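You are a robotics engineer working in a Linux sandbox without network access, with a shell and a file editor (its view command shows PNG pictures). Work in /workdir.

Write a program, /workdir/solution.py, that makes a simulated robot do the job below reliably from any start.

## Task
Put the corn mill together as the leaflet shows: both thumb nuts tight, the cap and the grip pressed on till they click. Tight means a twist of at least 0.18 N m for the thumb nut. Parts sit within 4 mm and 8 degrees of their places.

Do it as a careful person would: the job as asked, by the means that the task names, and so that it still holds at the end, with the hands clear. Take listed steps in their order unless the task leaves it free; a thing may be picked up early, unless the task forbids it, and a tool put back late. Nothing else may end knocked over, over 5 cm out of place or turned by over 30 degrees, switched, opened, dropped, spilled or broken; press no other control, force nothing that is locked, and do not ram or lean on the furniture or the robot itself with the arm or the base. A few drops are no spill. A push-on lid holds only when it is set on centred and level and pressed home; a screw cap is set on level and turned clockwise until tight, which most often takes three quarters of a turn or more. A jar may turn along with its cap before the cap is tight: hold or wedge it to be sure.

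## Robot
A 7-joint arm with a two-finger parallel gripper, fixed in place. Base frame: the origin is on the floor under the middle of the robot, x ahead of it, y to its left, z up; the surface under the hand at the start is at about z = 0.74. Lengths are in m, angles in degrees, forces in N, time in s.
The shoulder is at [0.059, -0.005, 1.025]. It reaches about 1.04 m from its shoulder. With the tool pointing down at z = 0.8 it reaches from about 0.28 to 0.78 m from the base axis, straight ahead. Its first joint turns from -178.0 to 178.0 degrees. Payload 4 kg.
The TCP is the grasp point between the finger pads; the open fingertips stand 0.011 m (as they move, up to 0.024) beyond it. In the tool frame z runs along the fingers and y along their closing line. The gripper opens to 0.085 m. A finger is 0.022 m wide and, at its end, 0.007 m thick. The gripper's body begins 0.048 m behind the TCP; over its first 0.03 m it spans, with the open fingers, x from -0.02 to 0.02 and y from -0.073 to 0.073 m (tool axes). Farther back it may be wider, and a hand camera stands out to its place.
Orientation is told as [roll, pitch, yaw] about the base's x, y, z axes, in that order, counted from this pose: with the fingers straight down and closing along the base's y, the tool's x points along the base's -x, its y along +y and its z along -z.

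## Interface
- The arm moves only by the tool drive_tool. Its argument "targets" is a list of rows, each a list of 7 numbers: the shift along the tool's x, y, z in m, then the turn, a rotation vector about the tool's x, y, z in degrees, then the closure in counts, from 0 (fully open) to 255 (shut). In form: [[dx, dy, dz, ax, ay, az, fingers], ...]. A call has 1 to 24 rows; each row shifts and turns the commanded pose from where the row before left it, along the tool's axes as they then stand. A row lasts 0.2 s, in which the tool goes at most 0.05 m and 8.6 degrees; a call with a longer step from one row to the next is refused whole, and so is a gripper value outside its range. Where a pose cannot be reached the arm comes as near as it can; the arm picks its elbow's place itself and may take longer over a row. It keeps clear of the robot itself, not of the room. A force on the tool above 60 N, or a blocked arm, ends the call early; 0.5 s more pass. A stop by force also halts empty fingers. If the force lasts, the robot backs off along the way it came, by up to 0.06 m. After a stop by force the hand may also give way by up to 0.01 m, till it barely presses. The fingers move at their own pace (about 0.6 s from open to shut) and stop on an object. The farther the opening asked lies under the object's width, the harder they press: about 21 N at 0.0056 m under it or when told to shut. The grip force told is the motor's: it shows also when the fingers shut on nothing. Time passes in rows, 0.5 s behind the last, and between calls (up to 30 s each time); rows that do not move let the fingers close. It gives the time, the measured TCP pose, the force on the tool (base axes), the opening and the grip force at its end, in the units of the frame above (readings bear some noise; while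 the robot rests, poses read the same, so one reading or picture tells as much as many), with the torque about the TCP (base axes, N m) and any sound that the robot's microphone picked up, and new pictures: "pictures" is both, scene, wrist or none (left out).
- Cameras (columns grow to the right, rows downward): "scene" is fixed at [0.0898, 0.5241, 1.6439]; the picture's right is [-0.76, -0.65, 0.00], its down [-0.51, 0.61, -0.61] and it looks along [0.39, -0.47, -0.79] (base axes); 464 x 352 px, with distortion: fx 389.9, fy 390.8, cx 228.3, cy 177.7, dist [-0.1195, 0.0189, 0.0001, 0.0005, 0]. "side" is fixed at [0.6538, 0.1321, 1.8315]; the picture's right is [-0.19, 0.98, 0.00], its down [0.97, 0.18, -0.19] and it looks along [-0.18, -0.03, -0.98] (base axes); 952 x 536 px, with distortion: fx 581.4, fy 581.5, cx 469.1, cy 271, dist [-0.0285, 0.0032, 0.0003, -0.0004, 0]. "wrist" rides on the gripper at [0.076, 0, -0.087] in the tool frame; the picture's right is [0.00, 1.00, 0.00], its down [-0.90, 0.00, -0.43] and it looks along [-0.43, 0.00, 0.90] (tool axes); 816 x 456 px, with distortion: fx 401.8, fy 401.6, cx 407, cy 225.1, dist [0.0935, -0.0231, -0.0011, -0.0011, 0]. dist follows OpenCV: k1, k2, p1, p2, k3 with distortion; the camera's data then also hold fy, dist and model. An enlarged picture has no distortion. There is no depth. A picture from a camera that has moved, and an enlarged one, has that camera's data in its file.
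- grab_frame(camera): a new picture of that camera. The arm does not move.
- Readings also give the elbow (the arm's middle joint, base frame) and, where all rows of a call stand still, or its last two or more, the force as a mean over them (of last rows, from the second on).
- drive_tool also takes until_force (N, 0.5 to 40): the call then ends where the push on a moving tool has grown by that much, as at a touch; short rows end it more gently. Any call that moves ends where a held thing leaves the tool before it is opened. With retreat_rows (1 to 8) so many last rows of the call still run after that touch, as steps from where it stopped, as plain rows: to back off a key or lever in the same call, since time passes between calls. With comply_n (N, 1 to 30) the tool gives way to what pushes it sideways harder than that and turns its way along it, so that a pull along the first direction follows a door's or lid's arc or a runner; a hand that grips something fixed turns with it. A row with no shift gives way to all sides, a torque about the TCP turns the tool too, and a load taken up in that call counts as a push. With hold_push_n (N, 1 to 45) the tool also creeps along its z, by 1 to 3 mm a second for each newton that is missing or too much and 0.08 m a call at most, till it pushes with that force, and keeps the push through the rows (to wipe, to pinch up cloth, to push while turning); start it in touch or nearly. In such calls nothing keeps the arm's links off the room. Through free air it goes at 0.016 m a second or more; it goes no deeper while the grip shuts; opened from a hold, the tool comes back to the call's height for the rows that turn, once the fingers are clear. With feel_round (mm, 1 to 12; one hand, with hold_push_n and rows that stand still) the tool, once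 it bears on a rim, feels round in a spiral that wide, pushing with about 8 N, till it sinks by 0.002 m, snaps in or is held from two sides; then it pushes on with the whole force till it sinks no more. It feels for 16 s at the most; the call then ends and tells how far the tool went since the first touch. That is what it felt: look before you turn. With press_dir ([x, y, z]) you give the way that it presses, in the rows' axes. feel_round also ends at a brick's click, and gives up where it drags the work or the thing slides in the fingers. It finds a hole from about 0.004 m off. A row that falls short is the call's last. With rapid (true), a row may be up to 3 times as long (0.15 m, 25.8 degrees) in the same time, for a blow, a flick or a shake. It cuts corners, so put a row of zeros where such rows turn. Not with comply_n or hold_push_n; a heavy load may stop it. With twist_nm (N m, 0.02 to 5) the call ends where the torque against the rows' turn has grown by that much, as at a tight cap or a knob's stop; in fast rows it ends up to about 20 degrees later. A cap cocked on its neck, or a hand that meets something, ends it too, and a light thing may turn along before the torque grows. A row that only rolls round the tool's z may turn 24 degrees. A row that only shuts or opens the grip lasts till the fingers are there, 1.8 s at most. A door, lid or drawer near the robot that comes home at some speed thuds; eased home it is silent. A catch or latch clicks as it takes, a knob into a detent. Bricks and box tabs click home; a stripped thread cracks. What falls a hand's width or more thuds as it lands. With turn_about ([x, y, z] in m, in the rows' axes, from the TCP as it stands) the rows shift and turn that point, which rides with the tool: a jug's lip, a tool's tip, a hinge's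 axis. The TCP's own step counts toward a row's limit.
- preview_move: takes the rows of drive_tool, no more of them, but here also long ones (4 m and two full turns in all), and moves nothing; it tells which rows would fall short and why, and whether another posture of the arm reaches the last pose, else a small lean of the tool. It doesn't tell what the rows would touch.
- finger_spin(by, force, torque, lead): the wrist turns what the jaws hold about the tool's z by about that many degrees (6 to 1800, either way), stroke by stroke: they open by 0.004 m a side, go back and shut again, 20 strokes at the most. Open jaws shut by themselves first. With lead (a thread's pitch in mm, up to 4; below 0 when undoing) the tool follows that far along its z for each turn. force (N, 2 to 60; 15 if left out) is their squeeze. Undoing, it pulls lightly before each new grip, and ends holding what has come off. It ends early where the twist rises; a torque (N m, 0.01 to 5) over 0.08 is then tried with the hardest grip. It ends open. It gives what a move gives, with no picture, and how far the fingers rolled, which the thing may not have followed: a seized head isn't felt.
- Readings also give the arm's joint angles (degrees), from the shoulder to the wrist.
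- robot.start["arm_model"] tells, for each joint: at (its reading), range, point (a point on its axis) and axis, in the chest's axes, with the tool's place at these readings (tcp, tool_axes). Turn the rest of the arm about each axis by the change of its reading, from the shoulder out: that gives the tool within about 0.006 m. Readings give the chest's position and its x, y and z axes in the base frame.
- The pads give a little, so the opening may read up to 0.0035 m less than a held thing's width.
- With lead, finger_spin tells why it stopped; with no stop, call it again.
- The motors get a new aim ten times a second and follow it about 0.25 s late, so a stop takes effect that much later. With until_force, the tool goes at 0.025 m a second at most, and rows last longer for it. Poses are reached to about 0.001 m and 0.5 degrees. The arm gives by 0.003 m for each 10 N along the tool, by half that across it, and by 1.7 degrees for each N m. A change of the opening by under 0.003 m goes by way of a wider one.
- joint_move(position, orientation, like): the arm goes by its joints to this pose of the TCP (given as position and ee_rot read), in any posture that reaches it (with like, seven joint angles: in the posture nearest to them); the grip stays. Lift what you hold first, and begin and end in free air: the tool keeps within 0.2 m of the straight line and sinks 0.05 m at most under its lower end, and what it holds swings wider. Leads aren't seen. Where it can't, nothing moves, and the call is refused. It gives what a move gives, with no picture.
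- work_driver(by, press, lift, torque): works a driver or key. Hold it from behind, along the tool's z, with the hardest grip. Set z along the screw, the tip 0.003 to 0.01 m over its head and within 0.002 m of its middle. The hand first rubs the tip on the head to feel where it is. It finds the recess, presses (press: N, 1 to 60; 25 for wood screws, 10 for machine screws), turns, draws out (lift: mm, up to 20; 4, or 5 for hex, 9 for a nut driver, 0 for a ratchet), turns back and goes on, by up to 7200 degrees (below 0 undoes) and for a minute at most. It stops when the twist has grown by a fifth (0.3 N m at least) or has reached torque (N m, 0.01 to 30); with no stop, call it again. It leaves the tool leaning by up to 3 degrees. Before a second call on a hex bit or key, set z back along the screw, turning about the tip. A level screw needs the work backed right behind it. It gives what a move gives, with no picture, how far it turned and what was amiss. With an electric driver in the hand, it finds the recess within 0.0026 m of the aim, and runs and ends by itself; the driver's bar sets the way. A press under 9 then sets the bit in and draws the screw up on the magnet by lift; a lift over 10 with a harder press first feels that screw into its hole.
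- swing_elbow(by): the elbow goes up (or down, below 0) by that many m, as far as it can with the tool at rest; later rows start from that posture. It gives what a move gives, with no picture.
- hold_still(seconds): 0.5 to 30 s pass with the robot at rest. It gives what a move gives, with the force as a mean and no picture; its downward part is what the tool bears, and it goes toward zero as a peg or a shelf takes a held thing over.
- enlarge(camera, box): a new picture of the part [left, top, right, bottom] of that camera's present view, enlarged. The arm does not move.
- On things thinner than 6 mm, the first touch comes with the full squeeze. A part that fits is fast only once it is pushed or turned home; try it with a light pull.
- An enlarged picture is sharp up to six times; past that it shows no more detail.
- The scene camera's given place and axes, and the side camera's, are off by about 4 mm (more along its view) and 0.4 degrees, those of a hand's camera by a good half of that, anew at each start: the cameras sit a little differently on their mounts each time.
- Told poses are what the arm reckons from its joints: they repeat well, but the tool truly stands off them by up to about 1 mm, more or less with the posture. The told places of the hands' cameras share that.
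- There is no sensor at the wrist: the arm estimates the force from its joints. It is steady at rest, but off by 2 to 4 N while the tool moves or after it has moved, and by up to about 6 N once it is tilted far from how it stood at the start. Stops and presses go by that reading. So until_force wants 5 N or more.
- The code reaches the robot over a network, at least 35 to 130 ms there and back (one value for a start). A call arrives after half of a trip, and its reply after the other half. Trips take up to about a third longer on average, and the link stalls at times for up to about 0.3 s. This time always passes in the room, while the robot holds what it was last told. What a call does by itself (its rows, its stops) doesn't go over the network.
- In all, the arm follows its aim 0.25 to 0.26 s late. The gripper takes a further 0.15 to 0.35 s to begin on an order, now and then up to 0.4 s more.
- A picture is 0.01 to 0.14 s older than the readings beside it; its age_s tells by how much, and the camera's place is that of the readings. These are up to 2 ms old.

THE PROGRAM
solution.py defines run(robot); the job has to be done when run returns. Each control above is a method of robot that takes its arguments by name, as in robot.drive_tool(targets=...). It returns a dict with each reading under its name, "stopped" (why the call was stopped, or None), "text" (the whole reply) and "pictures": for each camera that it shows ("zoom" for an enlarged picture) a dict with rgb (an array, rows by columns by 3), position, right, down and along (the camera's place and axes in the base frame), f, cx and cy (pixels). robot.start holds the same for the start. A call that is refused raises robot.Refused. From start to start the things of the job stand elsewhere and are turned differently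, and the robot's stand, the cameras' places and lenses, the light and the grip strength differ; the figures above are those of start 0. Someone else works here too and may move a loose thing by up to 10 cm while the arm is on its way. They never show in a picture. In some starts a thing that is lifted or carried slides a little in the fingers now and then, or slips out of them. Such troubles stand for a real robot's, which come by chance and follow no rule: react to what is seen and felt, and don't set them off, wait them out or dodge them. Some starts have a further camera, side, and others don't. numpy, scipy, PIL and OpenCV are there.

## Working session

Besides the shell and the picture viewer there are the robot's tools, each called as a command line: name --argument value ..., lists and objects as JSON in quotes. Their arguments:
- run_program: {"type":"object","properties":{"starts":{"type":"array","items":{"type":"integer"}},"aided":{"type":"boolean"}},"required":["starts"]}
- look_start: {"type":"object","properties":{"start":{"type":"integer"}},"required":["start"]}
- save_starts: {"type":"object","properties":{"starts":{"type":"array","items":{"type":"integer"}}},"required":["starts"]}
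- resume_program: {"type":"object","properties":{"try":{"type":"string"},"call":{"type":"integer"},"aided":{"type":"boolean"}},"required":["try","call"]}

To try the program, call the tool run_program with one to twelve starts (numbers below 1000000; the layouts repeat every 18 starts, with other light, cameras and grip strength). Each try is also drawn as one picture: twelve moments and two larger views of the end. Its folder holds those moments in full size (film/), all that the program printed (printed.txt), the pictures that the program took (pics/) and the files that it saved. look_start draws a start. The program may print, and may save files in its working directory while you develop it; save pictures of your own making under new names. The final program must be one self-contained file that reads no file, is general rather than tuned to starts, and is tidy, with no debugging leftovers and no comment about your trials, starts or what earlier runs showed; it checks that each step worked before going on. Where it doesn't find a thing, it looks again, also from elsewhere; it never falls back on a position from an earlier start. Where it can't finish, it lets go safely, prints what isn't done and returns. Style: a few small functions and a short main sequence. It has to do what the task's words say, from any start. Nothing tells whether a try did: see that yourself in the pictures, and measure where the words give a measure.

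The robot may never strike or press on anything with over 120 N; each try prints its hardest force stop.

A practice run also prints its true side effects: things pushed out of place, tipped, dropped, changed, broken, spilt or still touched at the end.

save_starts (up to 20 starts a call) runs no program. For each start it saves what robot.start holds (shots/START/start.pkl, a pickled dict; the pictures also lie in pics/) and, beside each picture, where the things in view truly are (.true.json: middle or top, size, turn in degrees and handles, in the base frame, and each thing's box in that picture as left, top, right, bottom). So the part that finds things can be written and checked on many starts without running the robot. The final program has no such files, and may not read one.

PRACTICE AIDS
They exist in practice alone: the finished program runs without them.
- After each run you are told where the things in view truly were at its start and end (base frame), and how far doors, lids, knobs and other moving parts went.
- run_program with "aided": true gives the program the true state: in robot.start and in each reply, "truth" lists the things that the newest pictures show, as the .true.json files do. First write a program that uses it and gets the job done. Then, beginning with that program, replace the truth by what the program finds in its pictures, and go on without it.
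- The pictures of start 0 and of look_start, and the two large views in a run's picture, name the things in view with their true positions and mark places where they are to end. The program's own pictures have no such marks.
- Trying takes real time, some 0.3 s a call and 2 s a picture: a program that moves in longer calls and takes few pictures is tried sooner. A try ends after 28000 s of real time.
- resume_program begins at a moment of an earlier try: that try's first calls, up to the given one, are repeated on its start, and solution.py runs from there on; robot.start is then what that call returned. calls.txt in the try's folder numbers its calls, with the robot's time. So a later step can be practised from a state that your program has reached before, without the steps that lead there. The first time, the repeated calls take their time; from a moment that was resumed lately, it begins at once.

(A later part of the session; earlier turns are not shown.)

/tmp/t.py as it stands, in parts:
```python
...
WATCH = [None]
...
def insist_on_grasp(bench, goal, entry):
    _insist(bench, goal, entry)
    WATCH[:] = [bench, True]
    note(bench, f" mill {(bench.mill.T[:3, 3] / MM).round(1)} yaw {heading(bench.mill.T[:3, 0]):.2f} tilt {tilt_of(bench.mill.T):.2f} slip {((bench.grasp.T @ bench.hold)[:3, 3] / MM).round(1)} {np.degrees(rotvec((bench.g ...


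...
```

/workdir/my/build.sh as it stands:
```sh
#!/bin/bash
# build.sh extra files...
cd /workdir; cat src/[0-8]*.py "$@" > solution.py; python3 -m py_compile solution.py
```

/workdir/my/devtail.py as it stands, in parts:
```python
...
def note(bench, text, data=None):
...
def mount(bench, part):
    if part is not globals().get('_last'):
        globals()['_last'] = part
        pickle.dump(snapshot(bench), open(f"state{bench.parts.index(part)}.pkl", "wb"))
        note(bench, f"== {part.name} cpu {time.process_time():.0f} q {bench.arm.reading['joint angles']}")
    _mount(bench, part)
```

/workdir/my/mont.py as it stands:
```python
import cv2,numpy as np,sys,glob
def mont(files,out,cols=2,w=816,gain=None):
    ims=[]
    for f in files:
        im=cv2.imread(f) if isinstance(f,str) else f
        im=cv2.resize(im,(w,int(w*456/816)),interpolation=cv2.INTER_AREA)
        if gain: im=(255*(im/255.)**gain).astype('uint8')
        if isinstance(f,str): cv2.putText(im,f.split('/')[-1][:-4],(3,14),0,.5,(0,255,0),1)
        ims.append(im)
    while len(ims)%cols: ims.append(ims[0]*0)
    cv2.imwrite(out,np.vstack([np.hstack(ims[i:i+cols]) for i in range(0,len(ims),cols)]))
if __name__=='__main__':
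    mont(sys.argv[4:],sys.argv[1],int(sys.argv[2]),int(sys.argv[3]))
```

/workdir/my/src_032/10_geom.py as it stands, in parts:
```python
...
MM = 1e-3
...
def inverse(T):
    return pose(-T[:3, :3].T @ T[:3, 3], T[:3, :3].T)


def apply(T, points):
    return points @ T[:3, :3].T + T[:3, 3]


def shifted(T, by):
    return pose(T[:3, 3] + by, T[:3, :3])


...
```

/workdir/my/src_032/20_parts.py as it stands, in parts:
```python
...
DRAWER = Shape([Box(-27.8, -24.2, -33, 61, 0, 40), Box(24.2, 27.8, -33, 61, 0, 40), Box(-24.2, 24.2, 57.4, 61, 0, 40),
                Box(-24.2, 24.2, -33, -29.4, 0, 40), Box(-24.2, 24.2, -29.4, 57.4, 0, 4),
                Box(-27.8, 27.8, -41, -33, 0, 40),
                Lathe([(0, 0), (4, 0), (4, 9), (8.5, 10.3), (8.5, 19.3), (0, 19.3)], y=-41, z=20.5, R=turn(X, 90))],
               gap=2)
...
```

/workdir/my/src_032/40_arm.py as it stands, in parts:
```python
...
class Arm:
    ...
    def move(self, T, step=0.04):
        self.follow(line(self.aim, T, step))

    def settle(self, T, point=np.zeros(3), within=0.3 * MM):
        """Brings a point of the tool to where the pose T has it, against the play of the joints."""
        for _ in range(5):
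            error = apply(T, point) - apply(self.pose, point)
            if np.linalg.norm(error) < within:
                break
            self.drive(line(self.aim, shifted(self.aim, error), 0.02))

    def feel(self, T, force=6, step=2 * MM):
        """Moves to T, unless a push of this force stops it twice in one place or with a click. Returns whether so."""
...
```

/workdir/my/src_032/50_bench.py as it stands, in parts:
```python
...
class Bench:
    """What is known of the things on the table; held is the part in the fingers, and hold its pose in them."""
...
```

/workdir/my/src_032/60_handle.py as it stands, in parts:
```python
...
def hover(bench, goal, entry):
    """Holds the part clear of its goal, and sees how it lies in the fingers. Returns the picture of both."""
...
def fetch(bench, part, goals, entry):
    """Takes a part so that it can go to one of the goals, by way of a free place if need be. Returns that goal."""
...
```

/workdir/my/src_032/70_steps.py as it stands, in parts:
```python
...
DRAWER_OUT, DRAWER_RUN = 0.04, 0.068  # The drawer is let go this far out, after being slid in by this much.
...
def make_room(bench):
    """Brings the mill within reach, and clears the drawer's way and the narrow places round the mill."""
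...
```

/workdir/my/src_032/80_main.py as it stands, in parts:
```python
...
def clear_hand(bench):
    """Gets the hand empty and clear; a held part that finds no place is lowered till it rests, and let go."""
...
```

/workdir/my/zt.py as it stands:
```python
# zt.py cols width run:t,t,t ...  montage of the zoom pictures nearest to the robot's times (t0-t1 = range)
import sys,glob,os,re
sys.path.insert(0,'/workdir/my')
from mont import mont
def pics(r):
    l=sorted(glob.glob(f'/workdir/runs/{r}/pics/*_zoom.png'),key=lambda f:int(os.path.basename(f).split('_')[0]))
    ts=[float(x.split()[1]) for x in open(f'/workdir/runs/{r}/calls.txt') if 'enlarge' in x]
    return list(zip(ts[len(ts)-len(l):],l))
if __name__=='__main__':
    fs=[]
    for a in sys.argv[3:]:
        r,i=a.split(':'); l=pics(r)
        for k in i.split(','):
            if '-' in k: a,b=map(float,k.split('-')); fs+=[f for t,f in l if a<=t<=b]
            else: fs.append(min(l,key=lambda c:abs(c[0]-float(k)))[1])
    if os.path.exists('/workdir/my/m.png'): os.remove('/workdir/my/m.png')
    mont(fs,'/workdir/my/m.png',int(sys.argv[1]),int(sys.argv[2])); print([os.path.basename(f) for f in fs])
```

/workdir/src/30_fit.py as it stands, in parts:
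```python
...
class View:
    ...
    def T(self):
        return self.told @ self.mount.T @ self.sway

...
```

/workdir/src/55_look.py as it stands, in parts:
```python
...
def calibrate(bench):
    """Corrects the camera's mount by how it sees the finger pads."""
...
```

```bash
cd /workdir; sed -n 140,313p src/55_look.py
```

```text
    rough = [T for T, _ in sorted((judged(T, (4, 2.5, 1.2)) for T in starts), key=evidence, reverse=True)]
    rough = [T for i, T in enumerate(rough)
             if all(np.abs(apply(T - other, thing.shape.hull)).max() > 2 * MM for other in rough[:i])]
    T, score = max((judged(T, (2, 1, 0.6, 0.4)) for T in rough[:3]), key=evidence)
    R = thing.levelled(T)
    if angle_of(R.T @ T[:3, :3]) < 4:
        middle, bottom = apply(T, thing.shape.middle), apply(T, thing.shape.hull)[:, 2].min()
        level = min(levels_near(bench, middle), key=lambda z: abs(z - bottom))
        flat, matched = fit(thing.shape, thing.resting(R, middle, level), views, FLAT, (1.5, 0.7, 0.4), others)
        if matched > score - 0.04:
            return flat, matched
    return T, score


def look_at(bench, points, distance, wish, margin=0.025):
    """A picture of the points from that distance; wish gives the cost of the camera's orientation."""
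    arm, middle, choices = bench.arm, (points.min(0) + points.max(0)) / 2, []
    for slant, azimuth in [(0, 0), *itertools.product((22, 42), range(0, 360, 30))]:
        for roll in range(0, 360, 30):
            R = turn(Z, azimuth) @ turn(Y, slant) @ turn(Z, roll) @ DOWN
            T = pose(middle - distance * R[:, 2], R) @ inverse(CAMERA)
            effort = bench.pose_cost(T) + bench.bump_cost(T) + angle_of(inverse(arm.aim) @ T) / 120
            choices.append((effort + wish(R), T))
    for cost, T in sorted(choices, key=lambda c: c[0]):
        if cost < np.inf and bench.passes([T], 0.03, TABLE + 0.145):
            bench.travel(T)
            return bench.picture(points, margin)
    raise Trouble("no place to look from")


def two_looks(bench, part, T, distance=0.33):
    """Two pictures of a part at T, from sides on which little hides it."""
    points, others = apply(T, part.shape.hull), bench.others(part, *bench.scenery)
    spots = apply(T, part.shape.cloud[::len(part.shape.cloud) // 40])

    @functools.cache
    def hidden(along):
        eye = points.mean(0) - distance * np.array(along)
        behind = [shape.hides(apply(inverse(at), spots), apply(inverse(at), eye)) for shape, at in others]
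        return np.any(behind, 0).mean()

    def look(wish):
        return look_at(bench, points, distance, lambda R: wish(R[:, 2]) + 4 * hidden(tuple(R[:, 2].round(3))))

    first = look(lambda along: abs(between(along, -Z) - 22) / 50)
    return [first, look(lambda along: max(0, 40 - between(along, first.T[:3, 2])) / 10)]


def inspect(bench, part):
    """Looks closely at a roughly found part; it may turn out to be its like, or nothing."""
    rough, middle, views = part.T, part.middle, two_looks(bench, part, part.T)
    kinds = {p.shape: p for p in [*bench.loose(), part] if p is part or p.tint == part.tint == "brass" and not p.score}
    part.T = None
    fits = {p: best_fit(bench, p, guesses(bench, p, rough, middle), views) for p in kinds.values()}
    if all(score < part.good + 0.1 for _, score in fits.values()):
        T, heap = fits[part][0], Heap(part, middle, views, bench.others(part))
        fits[part] = best_fit(bench, part, [T, *overturned(bench, part, T), *heap.guesses(0.03)], views)
    found = max(fits, key=lambda p: fits[p][1])
    T, score = fits[found]
    note(bench, f"inspect {part.name}: {found.name} {score:.2f} at {T[:3, 3].round(3)} tilt {tilt_of(T):.0f}")
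    if score < found.good:
        part.misses.append((middle, 0.02))
    else:
        part.T, found.T, found.score = found.T, T, score
        bench.footing.append(T[:3, 3])


def rummage(bench, part, middle):
    """Looks from all sides for a part that may have fallen on or against something near a spot, or into its place."""
    middle, home = np.r_[middle[:2], TABLE + 0.08], bench.mill.T @ part.home
    points = middle + np.array(list(itertools.product((-0.13, 0.13), (-0.13, 0.13), (-0.08, 0.08))))
    views = [look_at(bench, points, 0.38, lambda R: between(R[:, 2], turn(Z, azimuth) @ [0.6, 0, -1]) / 15)
             for azimuth in (-110, -30, 30, 110)]
    starts = Heap(part, middle, views, bench.others(part)).guesses(0.15)
    T, score = best_fit(bench, part, starts + [shifted(home, height * MM * Z) for height in (0, 6, 17)], views)
    note(bench, f"rummage {part.name} {score:.2f} at {((inverse(bench.mill.T) @ T)[:3, 3] / MM).round()} tilt {tilt_of(T):.0f}", (part, middle, views))
    if score > 0.6 * part.good:
        part.T = T
        inspect(bench, part)


def openness(bench, T, views):
    """Above zero if the drawer's opening shows where it would with the mill at T, below zero if a wall does."""
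    contrasts = []
    for view in views:
        reds = []
        for xs in ((-20, -10, 0, 10, 20), (-55, -45, -38, 38, 45, 55)):
            points = apply(T, np.array([(x, -60.5, z) for x in xs for z in range(18, 44, 4)]) * MM)
            seen = view.shows(points, [(BODY, T), *bench.others(bench.mill)])
            if seen.mean() > 0.4 and between(view.T[:3, 3] - points[0], -T[:3, 1]) < 78:
                reds.append(np.median(sample(view.rgb, view.project(points[seen])[0])[:, 0]) + 8.0)
        if len(reds) == 2:
            contrasts.append(np.log(reds[1] / reds[0]) - 0.3)
    return np.median(contrasts) if contrasts else 0


def inspect_mill(bench):
    """Finds the mill's exact pose and its front from three sides, and corrects the camera's mount on the way."""
    mill, views = bench.mill, []
    for way in ((0, -1, -1), (0, 0, -1), (0, 1, -1)):
        def wish(R):
            return between(R[:, 2], mill.T[:3, :3] @ way) / 15 + sum(
                max(0, 80 - between(R[:, 0], v.T[:3, 0])) / 40 for v in views)
        views.append(look_at(bench, apply(mill.T, BODY.hull), 0.36, wish, 0.015))
    for yaw in (0, 7, -7, 14, -14):
        T, score = fit(BODY, mill.T @ pose(R=turn(Z, yaw)), views, FLAT, (5, 3, 1.5, 0.7), bench.others(mill))
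        if score > 0.45:
            break
    if score > 0.3:
        T, score = fit(BODY, T, views, FLAT, (3, 1.5, 0.7, 0.4), bench.others(mill), learn=True)
    fronts = [(openness(bench, side, views), side) for side in mill.alike(T)]
    note(bench, f"mill {score:.2f} at {T[:3, 3].round(4)} {heading(T[:3, 0]):.1f} {[round(f[0], 2) for f in fronts]}")
    if score < 0.4 or not (bench.parts[0].mounted or abs(fronts[0][0] - fronts[1][0]) > 0.1):
        raise Trouble("the mill does not show clearly")
    bench.shift_mill(T if bench.parts[0].mounted else max(fronts, key=lambda f: f[0])[1])
    mill.score = score


def forget_moved(bench, views):
    """Drops the poses of the things that the views do not show in their places."""
    for thing in bench.standing(bench.leaflet, bench.napkin, *(p for p in bench.parts if p.mounted)):
        T, matched = refit(bench, thing, thing.T, views)
        if showing(thing, T, views) and (matched < 0.3 or np.linalg.norm(T[:3, 3] - thing.T[:3, 3]) > 5 * MM):
            note(bench, f"forgetting {thing.name} {matched:.2f}")
            thing.T = thing.score = None


def look_closer(bench, views, before):
    """Finds in the views what has no pose, and inspects it; before is where the mill last stood, if known."""
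    locate(bench, views)
    if bench.mill.T is None:
        return
    if not bench.mill.score:
        if before is not None:
            now, bench.mill.T = bench.mill.T, before
            bench.shift_mill(min(bench.mill.alike(now), key=lambda T: angle_of(inverse(before) @ T)))
        inspect_mill(bench)
    while rough := [p for p in bench.loose() if p.T is not None and not p.score]:
        inspect(bench, min(rough, key=lambda p: np.linalg.norm(p.middle - bench.arm.aim[:3, 3])))


def search(bench, wanted):
    """Looks over the table, round after round, for the mill and the wanted parts; the first of these is needed now."""
    mill, needed, views, before = bench.mill, wanted[0], [], bench.mill.T
    for part in bench.parts:
        part.misses = []
    for azimuths, distance, height in ROUNDS:
        for azimuth in azimuths:
            bench.go_overhead(azimuth, distance, height)
            views.append(bench.picture())
        if len(views) == len(azimuths):
            forget_moved(bench, views)
        look_closer(bench, views, before)
        if mill.score and not all(part.score for part in wanted):
            look_closer(bench, views, before)
            aside = needed.fell is not None and np.linalg.norm((needed.fell - mill.middle)[:2]) > 0.1
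            for spot in [needed.fell] * bool(aside) + [mill.middle]:
                if not needed.score:
                    rummage(bench, needed, spot)
        if all(thing.score for thing in (mill, *wanted)):
            return
    for thing in (mill, needed):
        if not thing.score:
            raise Trouble(f"the {thing.name} is not to be found")


def calibrate(bench):
    """Corrects the camera's mount by how it sees the finger pads."""
    bench.go_overhead()
    view = bench.picture()
    view.covers = []
    fit(pads(bench.arm.width), view.tool, [view], spread(0.01, 0.01), (4, 3, 2, 1, 0.5, 0.4), learn=True)
```

```bash
cd /workdir; cat >> /tmp/t.py <<'EOF'


def slide_in(bench, drawer):
    arm = bench.arm
    make_room(bench)
    out, side = -bench.mill.T[:3, 1], bench.mill.T[:3, 0]
    goal = fetch(bench, drawer, [shifted(bench.mill.T @ drawer.home, DRAWER_OUT * out + 2 * MM * Z)], DRAWER_RUN * out)
    hover(bench, goal, DRAWER_RUN * out)
    insist_on_grasp(bench, goal, DRAWER_RUN * out)
    tool = goal @ inverse(bench.hold)
    WATCH[1] = False
    def where():
        off = inverse(bench.mill.T @ drawer.home) @ arm.pose @ bench.hold
        return (apply(off, np.array([0, 0.061, 0])) / MM).round(1)
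    for x, z in [(0, 8), (0, 6), (0, 4), (0, 2), (2, 2), (-2, 2), (4, 2), (-4, 2), (0, 0), (0, -2), (0, -4), (2, -4), (-2, -4), (0, -6)]:
        before = shifted(tool, 0.062 * out + (z - 2) * MM * Z + x * MM * side)
        arm.feel(before, step=4 * MM)
        arm.settle(before, apply(bench.hold, DRAWER.high * Y), 0.5 * MM)
        f0 = np.array(bench.robot.hold_still(seconds=0.5)["force"]) @ bench.mill.T[:3, :3]
        w0 = where()
        r = arm.feel(shifted(arm.aim, -0.013 * out), step=3 * MM)
        note(bench, f" scan {x} {z}: {'STOP' if r else 'in  '} from {w0} to {where()} f {f0.round(1)}")
        arm.move(shifted(arm.aim, (where()[1] + 41) * MM * out), 0.005)
    hover(bench, goal, DRAWER_RUN * out)
    raise SystemExit


def run(robot):
    bench = Bench(robot)
    calibrate(bench)
    for _ in range(3):
        try:
            mount(bench, bench.parts[0])
        except SystemExit:
            break
        except Exception as trouble:
            note(bench, f"TROUBLE {trouble}")
            clear_hand(bench)
EOF
my/build.sh my/devtail.py /tmp/t.py
```

```text
(no output)
```

run_program --starts '[169,172,176,180]'

```text
start 169: the program ran to its end; ended at 343 s after 244 calls; force stops 0; side effects: mill drawer is still touched; picture: runs/034_start169/film.png
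truly, at the start (base frame, m): mill body middle [0.655, -0.194, 0.825], turned -91.0 degrees; meal drawer middle [0.462, -0.041, 0.769], turned 83.0 degrees; burr ring middle [0.553, 0.117, 0.765], turned 166.0 degrees; burr spindle middle [0.483, -0.143, 0.803], turned 140.0 degrees; copper hopper middle [0.674, 0.164, 0.778], turned -22.0 degrees; bridge bar middle [0.416, -0.504, 0.745], turned 120.0 degrees; mill crank middle [0.475, -0.275, 0.761], turned 116.0 degrees; thumb nut middle [0.535, -0.559, 0.759], turned 117.0 degrees; thumb nut middle [0.64, -0.348, 0.759], turned 62.0 degrees; spindle cap middle [0.525, -0.364, 0.761], turned -20.0 degrees; crank grip middle [0.603, -0.523, 0.773], turned 37.0 degrees; hopper board middle [0.604, 0.068, 0.746], turned -89.0 degrees; mill leaflet middle [0.885, -0.209, 0.873], turned -91.0 degrees
truly, at the end (base frame, m): mill body middle [0.655, -0.194, 0.825], turned -91.0 degrees; meal drawer middle [0.52, -0.192, 0.798], turned -91.0 degrees; burr ring middle [0.553, 0.117, 0.765], turned 166.0 degrees; burr spindle middle [0.378, -0.33, 0.803], turned 88.0 degrees; copper hopper middle [0.674, 0.164, 0.778], turned -22.0 degrees; bridge bar middle [0.416, -0.504, 0.745], turned 120.0 degrees; mill crank middle [0.373, -0.213, 0.755], turned 149.0 degrees; thumb nut middle [0.535, -0.559, 0.759], turned 117.0 degrees; thumb nut middle [0.64, -0.348, 0.759], turned 62.0 degrees; spindle cap middle [0.525, -0.364, 0.761], turned -20.0 degrees; crank grip middle [0.603, -0.523, 0.773], turned 37.0 degrees; hopper board middle [0.604, 0.068, 0.746], turned -89.0 degrees; crank board middle [0.629, -0.439, 0.746], turned -91.0 degrees; mill leaflet middle [0.885, -0.209, 0.873], turned -91.0 degrees

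start 172: the program ran to its end; ended at 384 s after 230 calls; force stops 0; side effects: mill drawer is still touched; picture: runs/034_start172/film.png
truly, at the start (base frame, m): mill body middle [0.443, -0.083, 0.825], turned 173.0 degrees; meal drawer middle [0.712, 0.025, 0.768], turned 25.0 degrees; burr ring middle [0.451, 0.15, 0.753], turned -94.0 degrees; burr spindle middle [0.527, 0.225, 0.815], turned -54.0 degrees; copper hopper middle [0.705, 0.28, 0.778], turned 20.0 degrees; bridge bar middle [0.616, -0.371, 0.757], turned 54.0 degrees; mill crank middle [0.609, -0.075, 0.755], turned -82.0 degrees; thumb nut middle [0.747, -0.375, 0.75], turned -23.0 degrees; thumb nut middle [0.753, -0.301, 0.75], turned -96.0 degrees; spindle cap middle [0.537, -0.468, 0.761], turned -111.0 degrees; crank grip middle [0.451, -0.44, 0.754], turned 89.0 degrees; crank board middle [0.613, -0.364, 0.746], turned -95.0 degrees
truly, at the end (base frame, m): mill body middle [0.443, -0.083, 0.825], turned 173.0 degrees; meal drawer middle [0.461, 0.049, 0.797], turned 172.0 degrees; burr ring middle [0.451, 0.15, 0.753], turned -94.0 degrees; burr spindle middle [0.527, 0.225, 0.815], turned -54.0 degrees; copper hopper middle [0.705, 0.28, 0.778], turned 20.0 degrees; bridge bar middle [0.616, -0.371, 0.757], turned 54.0 degrees; mill crank middle [0.609, -0.075, 0.755], turned -82.0 degrees; thumb nut middle [0.747, -0.375, 0.75], turned -23.0 degrees; thumb nut middle [0.753, -0.301, 0.75], turned -96.0 degrees; spindle cap middle [0.537, -0.468, 0.761], turned -111.0 degrees; crank grip middle [0.451, -0.44, 0.754], turned 89.0 degrees; hopper board middle [0.621, 0.178, 0.746], turned -90.0 degrees; mill leaflet middle [0.884, -0.075, 0.873],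 turned -89.0 degrees

start 176: the program ran to its end; ended at 357 s after 244 calls; force stops 0; side effects: mill drawer is still touched; picture: runs/034_start176/film.png
truly, at the start (base frame, m): mill body middle [0.692, 0.024, 0.825], turned -88.0 degrees; meal drawer middle [0.743, 0.237, 0.772], turned 128.0 degrees; burr ring middle [0.48, 0.237, 0.753], turned -48.0 degrees; burr spindle middle [0.545, 0.143, 0.803], turned 170.0 degrees; copper hopper middle [0.771, 0.408, 0.772], turned 138.0 degrees; bridge bar middle [0.73, -0.205, 0.757], turned -137.0 degrees; mill crank middle [0.536, -0.076, 0.755], turned 13.0 degrees; thumb nut middle [0.522, -0.003, 0.747], turned 84.0 degrees; thumb nut middle [0.623, -0.287, 0.759], turned 39.0 degrees; spindle cap middle [0.502, -0.192, 0.749], turned -4.0 degrees; crank grip middle [0.701, -0.1, 0.773], turned 80.0 degrees; crank board middle [0.665, -0.21, 0.746], turned -90.0 degrees
truly, at the end (base frame, m): mill body middle [0.692, 0.024, 0.825], turned -88.0 degrees; meal drawer middle [0.562, 0.019, 0.802], turned -88.0 degrees; burr ring middle [0.48, 0.237, 0.753], turned -48.0 degrees; burr spindle middle [0.545, 0.143, 0.803], turned 170.0 degrees; copper hopper middle [0.771, 0.408, 0.772], turned 138.0 degrees; bridge bar middle [0.73, -0.205, 0.757], turned -137.0 degrees; mill crank middle [0.536, -0.076, 0.755], turned 13.0 degrees; thumb nut middle [0.508, -0.302, 0.747], turned 71.0 degrees; thumb nut middle [0.623, -0.287, 0.759], turned 39.0 degrees; spindle cap middle [0.502, -0.192, 0.749], turned -4.0 degrees; crank grip middle [0.701, -0.1, 0.773], turned 80.0 degrees; crank board middle [0.665, -0.21, 0.746], turned -90.0 degrees; hopper board middle [0.632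, 0.312, 0.746], turned -78.0 degrees; mill leaflet middle [0.923, 0.008, 0.873], turned -89.0 degrees

start 180: the program ran to its end; ended at 325 s after 206 calls; force stops 0; side effects: mill drawer is still touched; picture: runs/034_start180/film.png
truly, at the start (base frame, m): mill body middle [0.636, 0.107, 0.825], turned -87.0 degrees; meal drawer middle [0.467, 0.183, 0.76], turned 64.0 degrees; burr ring middle [0.44, 0.31, 0.753], turned -177.0 degrees; burr spindle middle [0.571, 0.467, 0.815], turned 133.0 degrees; copper hopper middle [0.623, 0.334, 0.778], turned -174.0 degrees; bridge bar middle [0.705, -0.16, 0.757], turned -90.0 degrees; mill crank middle [0.595, -0.202, 0.767], turned 149.0 degrees; thumb nut middle [0.54, -0.025, 0.75], turned 114.0 degrees; thumb nut middle [0.471, -0.203, 0.747], turned -70.0 degrees; spindle cap middle [0.722, -0.051, 0.761], turned 91.0 degrees; crank grip middle [0.386, -0.117, 0.754], turned -72.0 degrees; hopper board middle [0.615, 0.35, 0.746], turned -90.0 degrees
truly, at the end (base frame, m): mill body middle [0.636, 0.107, 0.825], turned -87.0 degrees; meal drawer middle [0.502, 0.099, 0.799], turned -87.0 degrees; burr ring middle [0.44, 0.31, 0.753], turned -177.0 degrees; burr spindle middle [0.571, 0.467, 0.815], turned 133.0 degrees; copper hopper middle [0.623, 0.334, 0.778], turned -174.0 degrees; bridge bar middle [0.705, -0.16, 0.757], turned -90.0 degrees; mill crank middle [0.595, -0.202, 0.767], turned 149.0 degrees; thumb nut middle [0.54, -0.025, 0.75], turned 114.0 degrees; thumb nut middle [0.471, -0.203, 0.747], turned -70.0 degrees; spindle cap middle [0.722, -0.051, 0.761], turned 91.0 degrees; crank grip middle [0.386, -0.117, 0.754], turned -72.0 degrees; hopper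 board middle [0.615, 0.35, 0.746], turned -90.0 degrees; crank board middle [0.615, -0.16, 0.746], turned -90.0 degrees; mill leaflet middle [0.878, 0.053, 0.873], turned -89.0 degrees
```

```bash
cd /workdir; for s in 169 172 176 180; do echo == $s; grep -A400 "pick drawer" runs/034_start$s/log.txt | grep -E "pick drawer| hold|scan|TROUBLE| mill" | cut -c1-150 | head -24; done
```

```text
== 169
[215] pick drawer cost 0.8 lean -12 seen 0.67/0.64 [-0.7  0.   0. ]
[235]  hold 0.64 0.64 w 56.1 [-0.1 -0.3 -1. ] [0.  0.9 0.2]
[235]  mill [ 658.1 -193.7  741. ] yaw -91.03 tilt 0.13 slip [ 0.4 -0.7  0.5] [-0.9  0.  -0.2]
[245]  scan 0 8: STOP from [ -0.4 -40.9   8. ] to [  0.4 -33.7   8. ] f [-0.1 -2.6 -1.1]
[253]  scan 0 6: STOP from [ -0.3 -40.6   5.8] to [ -0.5 -33.2   5.7] f [ 0.5 -0.4 -0.9]
[262]  scan 0 4: STOP from [ -0.6 -40.    3.2] to [ -0.8 -33.    3.8] f [-0.6 -0.6 -0.3]
[269]  scan 0 2: STOP from [ -0.  -40.8   2. ] to [  0.4 -32.5   1.8] f [ 0.4  0.2 -2. ]
[274]  scan 2 2: STOP from [  1.9 -41.4   1.7] to [  1.9 -34.6   1.5] f [-2.4 -0.5 -1.9]
[283]  scan -2 2: STOP from [ -2.2 -41.    1.6] to [ -2.1 -32.3   1.1] f [-0.3 -2.1 -1.2]
[292]  scan 4 2: STOP from [  4.  -41.1   2.3] to [  4.4 -34.8   1.5] f [-0.5  0.3 -0.6]
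[301]  scan -4 2: STOP from [ -4.1 -41.4   1.9] to [ -4.1 -34.6   1.2] f [-0.2 -0.9 -2.2]
[308]  scan 0 0: STOP from [  0.1 -41.4  -0.1] to [ -0.4 -32.4  -0.3] f [-0.6  0.1 -0.5]
[312]  scan 0 -2: in   from [  0.1 -40.6  -2.1] to [  0.4 -28.5  -2.6] f [-0.4 -2.4  0.4]
[321]  scan 0 -4: in   from [  0.1 -40.5  -4. ] to [  0.2 -28.2  -3.7] f [-1.8  0.3 -1.2]
[327]  scan 2 -4: STOP from [  2.1 -41.1  -3.6] to [  2.5 -35.   -4.4] f [-1.  -0.6 -0.6]
[333]  scan -2 -4: in   from [ -2.1 -41.   -4. ] to [ -2.  -28.5  -3.9] f [-1.8 -0.6 -0.1]
[340]  scan 0 -6: in   from [ -0.2 -41.2  -6.3] to [ -1.1 -28.7  -7.3] f [ 0.1 -2.   0.8]
[343]  hold 0.61 0.61 w 56.1 [ 2.1 -0.  -0.3] [ 0.1 -5.8  0.1]
== 172
[199] pick drawer cost 0.3 lean 0 seen 0.11/0.66 [3.  2.7 0. ]
[199] TROUBLE the drawer is not where it was
[245] pick drawer cost 0.2 lean 0 seen 0.69/0.67 [0.  0.2 0.2]
[264]  hold 0.62 0.62 w 55.9 [-1.   0.  -0.7] [-0.   0.6 -0.1]
[264]  mill [443.5 -83.5 740. ] yaw 172.49 tilt 0.03 slip [-0.1  0.5  0.4] [-0.6  0.   0.1]
[271]  scan 0 8: STOP from [ -0.2 -40.9   8.4] to [ -0.3 -33.7   8. ] f [-0.6  0.  -0.1]
[281]  scan 0 6: STOP from [  0.1 -40.5   6.3] to [  0.5 -33.7   6.3] f [-0.6  0.1  0.8]
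[286]  scan 0 4: in   from [ -0.3 -41.2   4. ] to [ -0.3 -27.5   4.2] f [-1.9 -1.   1.2]
[293]  scan 0 2: in   from [ -0.1 -41.2   1.7] to [ -0.1 -27.9   1.7] f [-0.3 -0.2  1.2]
[299]  scan 2 2: STOP from [  1.6 -40.9   1.8] to [  2.1 -34.1   2.5] f [-0.9 -0.2 -0.2]
[306]  scan -2 2: STOP from [ -2.1 -40.8   1.7] to [ -2.4 -34.1   2.1] f [-0.4 -1.1  1.2]
[316]  scan 4 2: STOP from [  3.9 -41.    2.4] to [  4.5 -34.1   2.1] f [ 0.4 -1.2  0.7]
[327]  scan -4 2: STOP from [ -3.5 -41.2   1.3] to [ -4.8 -34.    1.7] f [-1.9  0.3  2.2]
[336]  scan 0 0: in   from [  0.4 -40.5   0.2] to [  0.8 -28.2  -0.2] f [-0.2  0.8 -0.3]
[346]  scan 0 -2: in   from [  0.6 -40.7  -2.3] to [  0.4 -27.7  -1.9] f [ 0.2 -1.2  1. ]
[351]  scan 0 -4: in   from [ -0.2 -41.3  -3.7] to [ -0.  -28.6  -4.2] f [ 0.2 -0.9  4.8]
[362]  scan 2 -4: STOP from [  1.4 -41.2  -4.5] to [  1.8 -35.3  -3.9] f [ 0.4 -1.3  1.9]
[371]  scan -2 -4: in   from [ -2.  -41.2  -4.2] to [ -1.2 -28.3  -3.8] f [-0.9  0.1  1.2]
[380]  scan 0 -6: in   from [  0.1 -40.3  -6.1] to [  0.  -29.5  -5.9] f [2.2 1.  3.3]
[384]  hold 0.60 0.60 w 55.9 [ 2.   0.  -0.3] [-0.  -5.9  0. ]
== 176
[210] pick drawer cost 2.4 lean 12 seen 0.54/0.58 [ 2.8  2.  -0.5]
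[233]  hold 0.53 0.59 w 56.1 [ 0.5 -0.2  0.7] [-0.2 -0.7  0.1]
[233]  mill [692.7  24.2 739.9] yaw -87.70 tilt 0.05 slip [-0.1 -0.2 -1.2] [-0.7 -0.2 -0. ]
[253]  scan 0 8: STOP from [  0.  -41.4   8.1] to [  0.3 -38.1   7.8] f [-0.6  0.  -2.4]
[262]  scan 0 6: STOP from [ -0.  -41.8   5.2] to [ -0.3 -37.6   5.4] f [-0.5 -0.2 -2.1]
[272]  scan 0 4: STOP from [ -0.7 -40.9   3.6] to [ -0.7 -37.3   3.4] f [ 1.2 -0.6 -2.9]
[277]  scan 0 2: STOP from [ -0.2 -41.3   1.8] to [  0.  -36.7   2.2] f [ 0.3  0.2 -1.9]
[286]  scan 2 2: STOP from [  2.  -41.6   2.2] to [  1.6 -39.9   1.8] f [-1.4 -0.  -1.7]
[294]  scan -2 2: STOP from [ -2.3 -40.9   1.8] to [ -1.4 -36.4   1.7] f [-0.6 -0.5 -2.3]
[303]  scan 4 2: STOP from [  3.6 -41.2   2. ] to [  4.1 -40.    2.5] f [-1.2 -0.6 -2.9]
[307]  scan -4 2: STOP from [ -4.2 -40.9   2. ] to [ -3.6 -40.2   1.5] f [-1.3 -0.3 -1.7]
[314]  scan 0 0: STOP from [  0.  -41.3  -0. ] to [ -0.  -35.6  -0.5] f [-0.9  1.  -2. ]
[324]  scan 0 -2: STOP from [ -0.  -40.2  -1.8] to [ -0.4 -35.2  -1.8] f [-0.9 -1.5 -2.9]
[334]  scan 0 -4: STOP from [  0.6 -40.7  -5.1] to [  0.3 -34.5  -5.1] f [-0.2  0.  -2.2]
[338]  scan 2 -4: STOP from [  1.9 -41.   -3.8] to [  1.7 -40.3  -3.8] f [-1.3 -0.4 -2.9]
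[346]  scan -2 -4: STOP from [ -2.1 -41.1  -4.5] to [ -2.1 -40.3  -4.7] f [-1.2  0.  -2.5]
[354]  scan 0 -6: STOP from [  0.1 -41.4  -5.9] to [  0.1 -33.7  -6.4] f [-0.9  0.3 -2.5]
[357]  hold 0.31 0.55 w 56.1 [ 2.6 -0.1 -1.1] [-0.1 11.9 -0.1]
== 180
[180] pick drawer cost 0.2 lean 0 seen 0.77/0.56 [0.3 0.  0.2]
[200]  hold 0.54 0.58 w 55.9 [0.5 0.3 0.6] [ 0.1 -0.5 -0. ]
[200]  mill [636.5 106.6 739.7] yaw -86.98 tilt 0.07 slip [ 0.2  0.2 -0.9] [-0.5  0.1  0. ]
[218]  scan 0 8: STOP from [ -0.  -40.9   8.2] to [ -0.5 -34.8   7.9] f [0.3 0.2 0.4]
[226]  scan 0 6: STOP from [  0.1 -40.7   6.1] to [  0.3 -34.1   6. ] f [ 0.5  2.2 -1. ]
[231]  scan 0 4: in   from [  0.1 -41.1   4.4] to [  0.4 -33.9   2.7] f [-0.6  1.6  0.7]
[238]  scan 0 2: STOP from [  0.1 -40.9   2.1] to [  0.1 -33.4   2.5] f [0.4 1.  0.9]
[245]  scan 2 2: STOP from [  2.1 -41.1   2.3] to [  2.1 -36.8   2.6] f [-0.6  0.   1. ]
[254]  scan -2 2: STOP from [ -2.2 -41.3   2.3] to [ -1.7 -32.9   1.4] f [-0.7  1.3 -0.1]
[262]  scan 4 2: STOP from [  3.9 -40.8   2.1] to [  4.5 -37.    0.4] f [-1.1  0.9  0.9]
[272]  scan -4 2: STOP from [ -3.8 -41.4   1.5] to [ -4.  -37.2   1.3] f [-0.3  1.7 -0.1]
[281]  scan 0 0: in   from [ -0.3 -40.3  -0.3] to [ -0.1 -31.9  -1.7] f [-1.   0.6  0.6]
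[290]  scan 0 -2: in   from [  0.6 -41.2  -1.8] to [  1.2 -31.5  -3.4] f [-1.2  0.5  0.2]
[295]  scan 0 -4: in   from [  0.3 -40.8  -3.9] to [  1.1 -31.1  -5.1] f [0.3 1.2 0.1]
[305]  scan 2 -4: in   from [  1.3 -41.3  -4.5] to [  1.1 -31.1  -4. ] f [0.7 1.5 0.4]
[314]  scan -2 -4: in   from [ -1.  -41.3  -3.8] to [ -1.2 -31.1  -4.7] f [ 0.1  1.2 -1.3]
[322]  scan 0 -6: in   from [ -0.3 -41.1  -5.8] to [  0.4 -30.3  -7.3] f [-0.3  0.9 -0. ]
[325]  hold 0.38 0.51 w 55.9 [-0.9 -0.1 -0.9] [0.  1.6 0.2]
```

```bash
cd /workdir; python3 my/zt.py 2 816 034_start169:235,343 034_start176:233,357 034_start180:200,325
```

```text
['165_zoom.png', '276_zoom.png', '150_zoom.png', '276_zoom.png', '116_zoom.png', '235_zoom.png']
```

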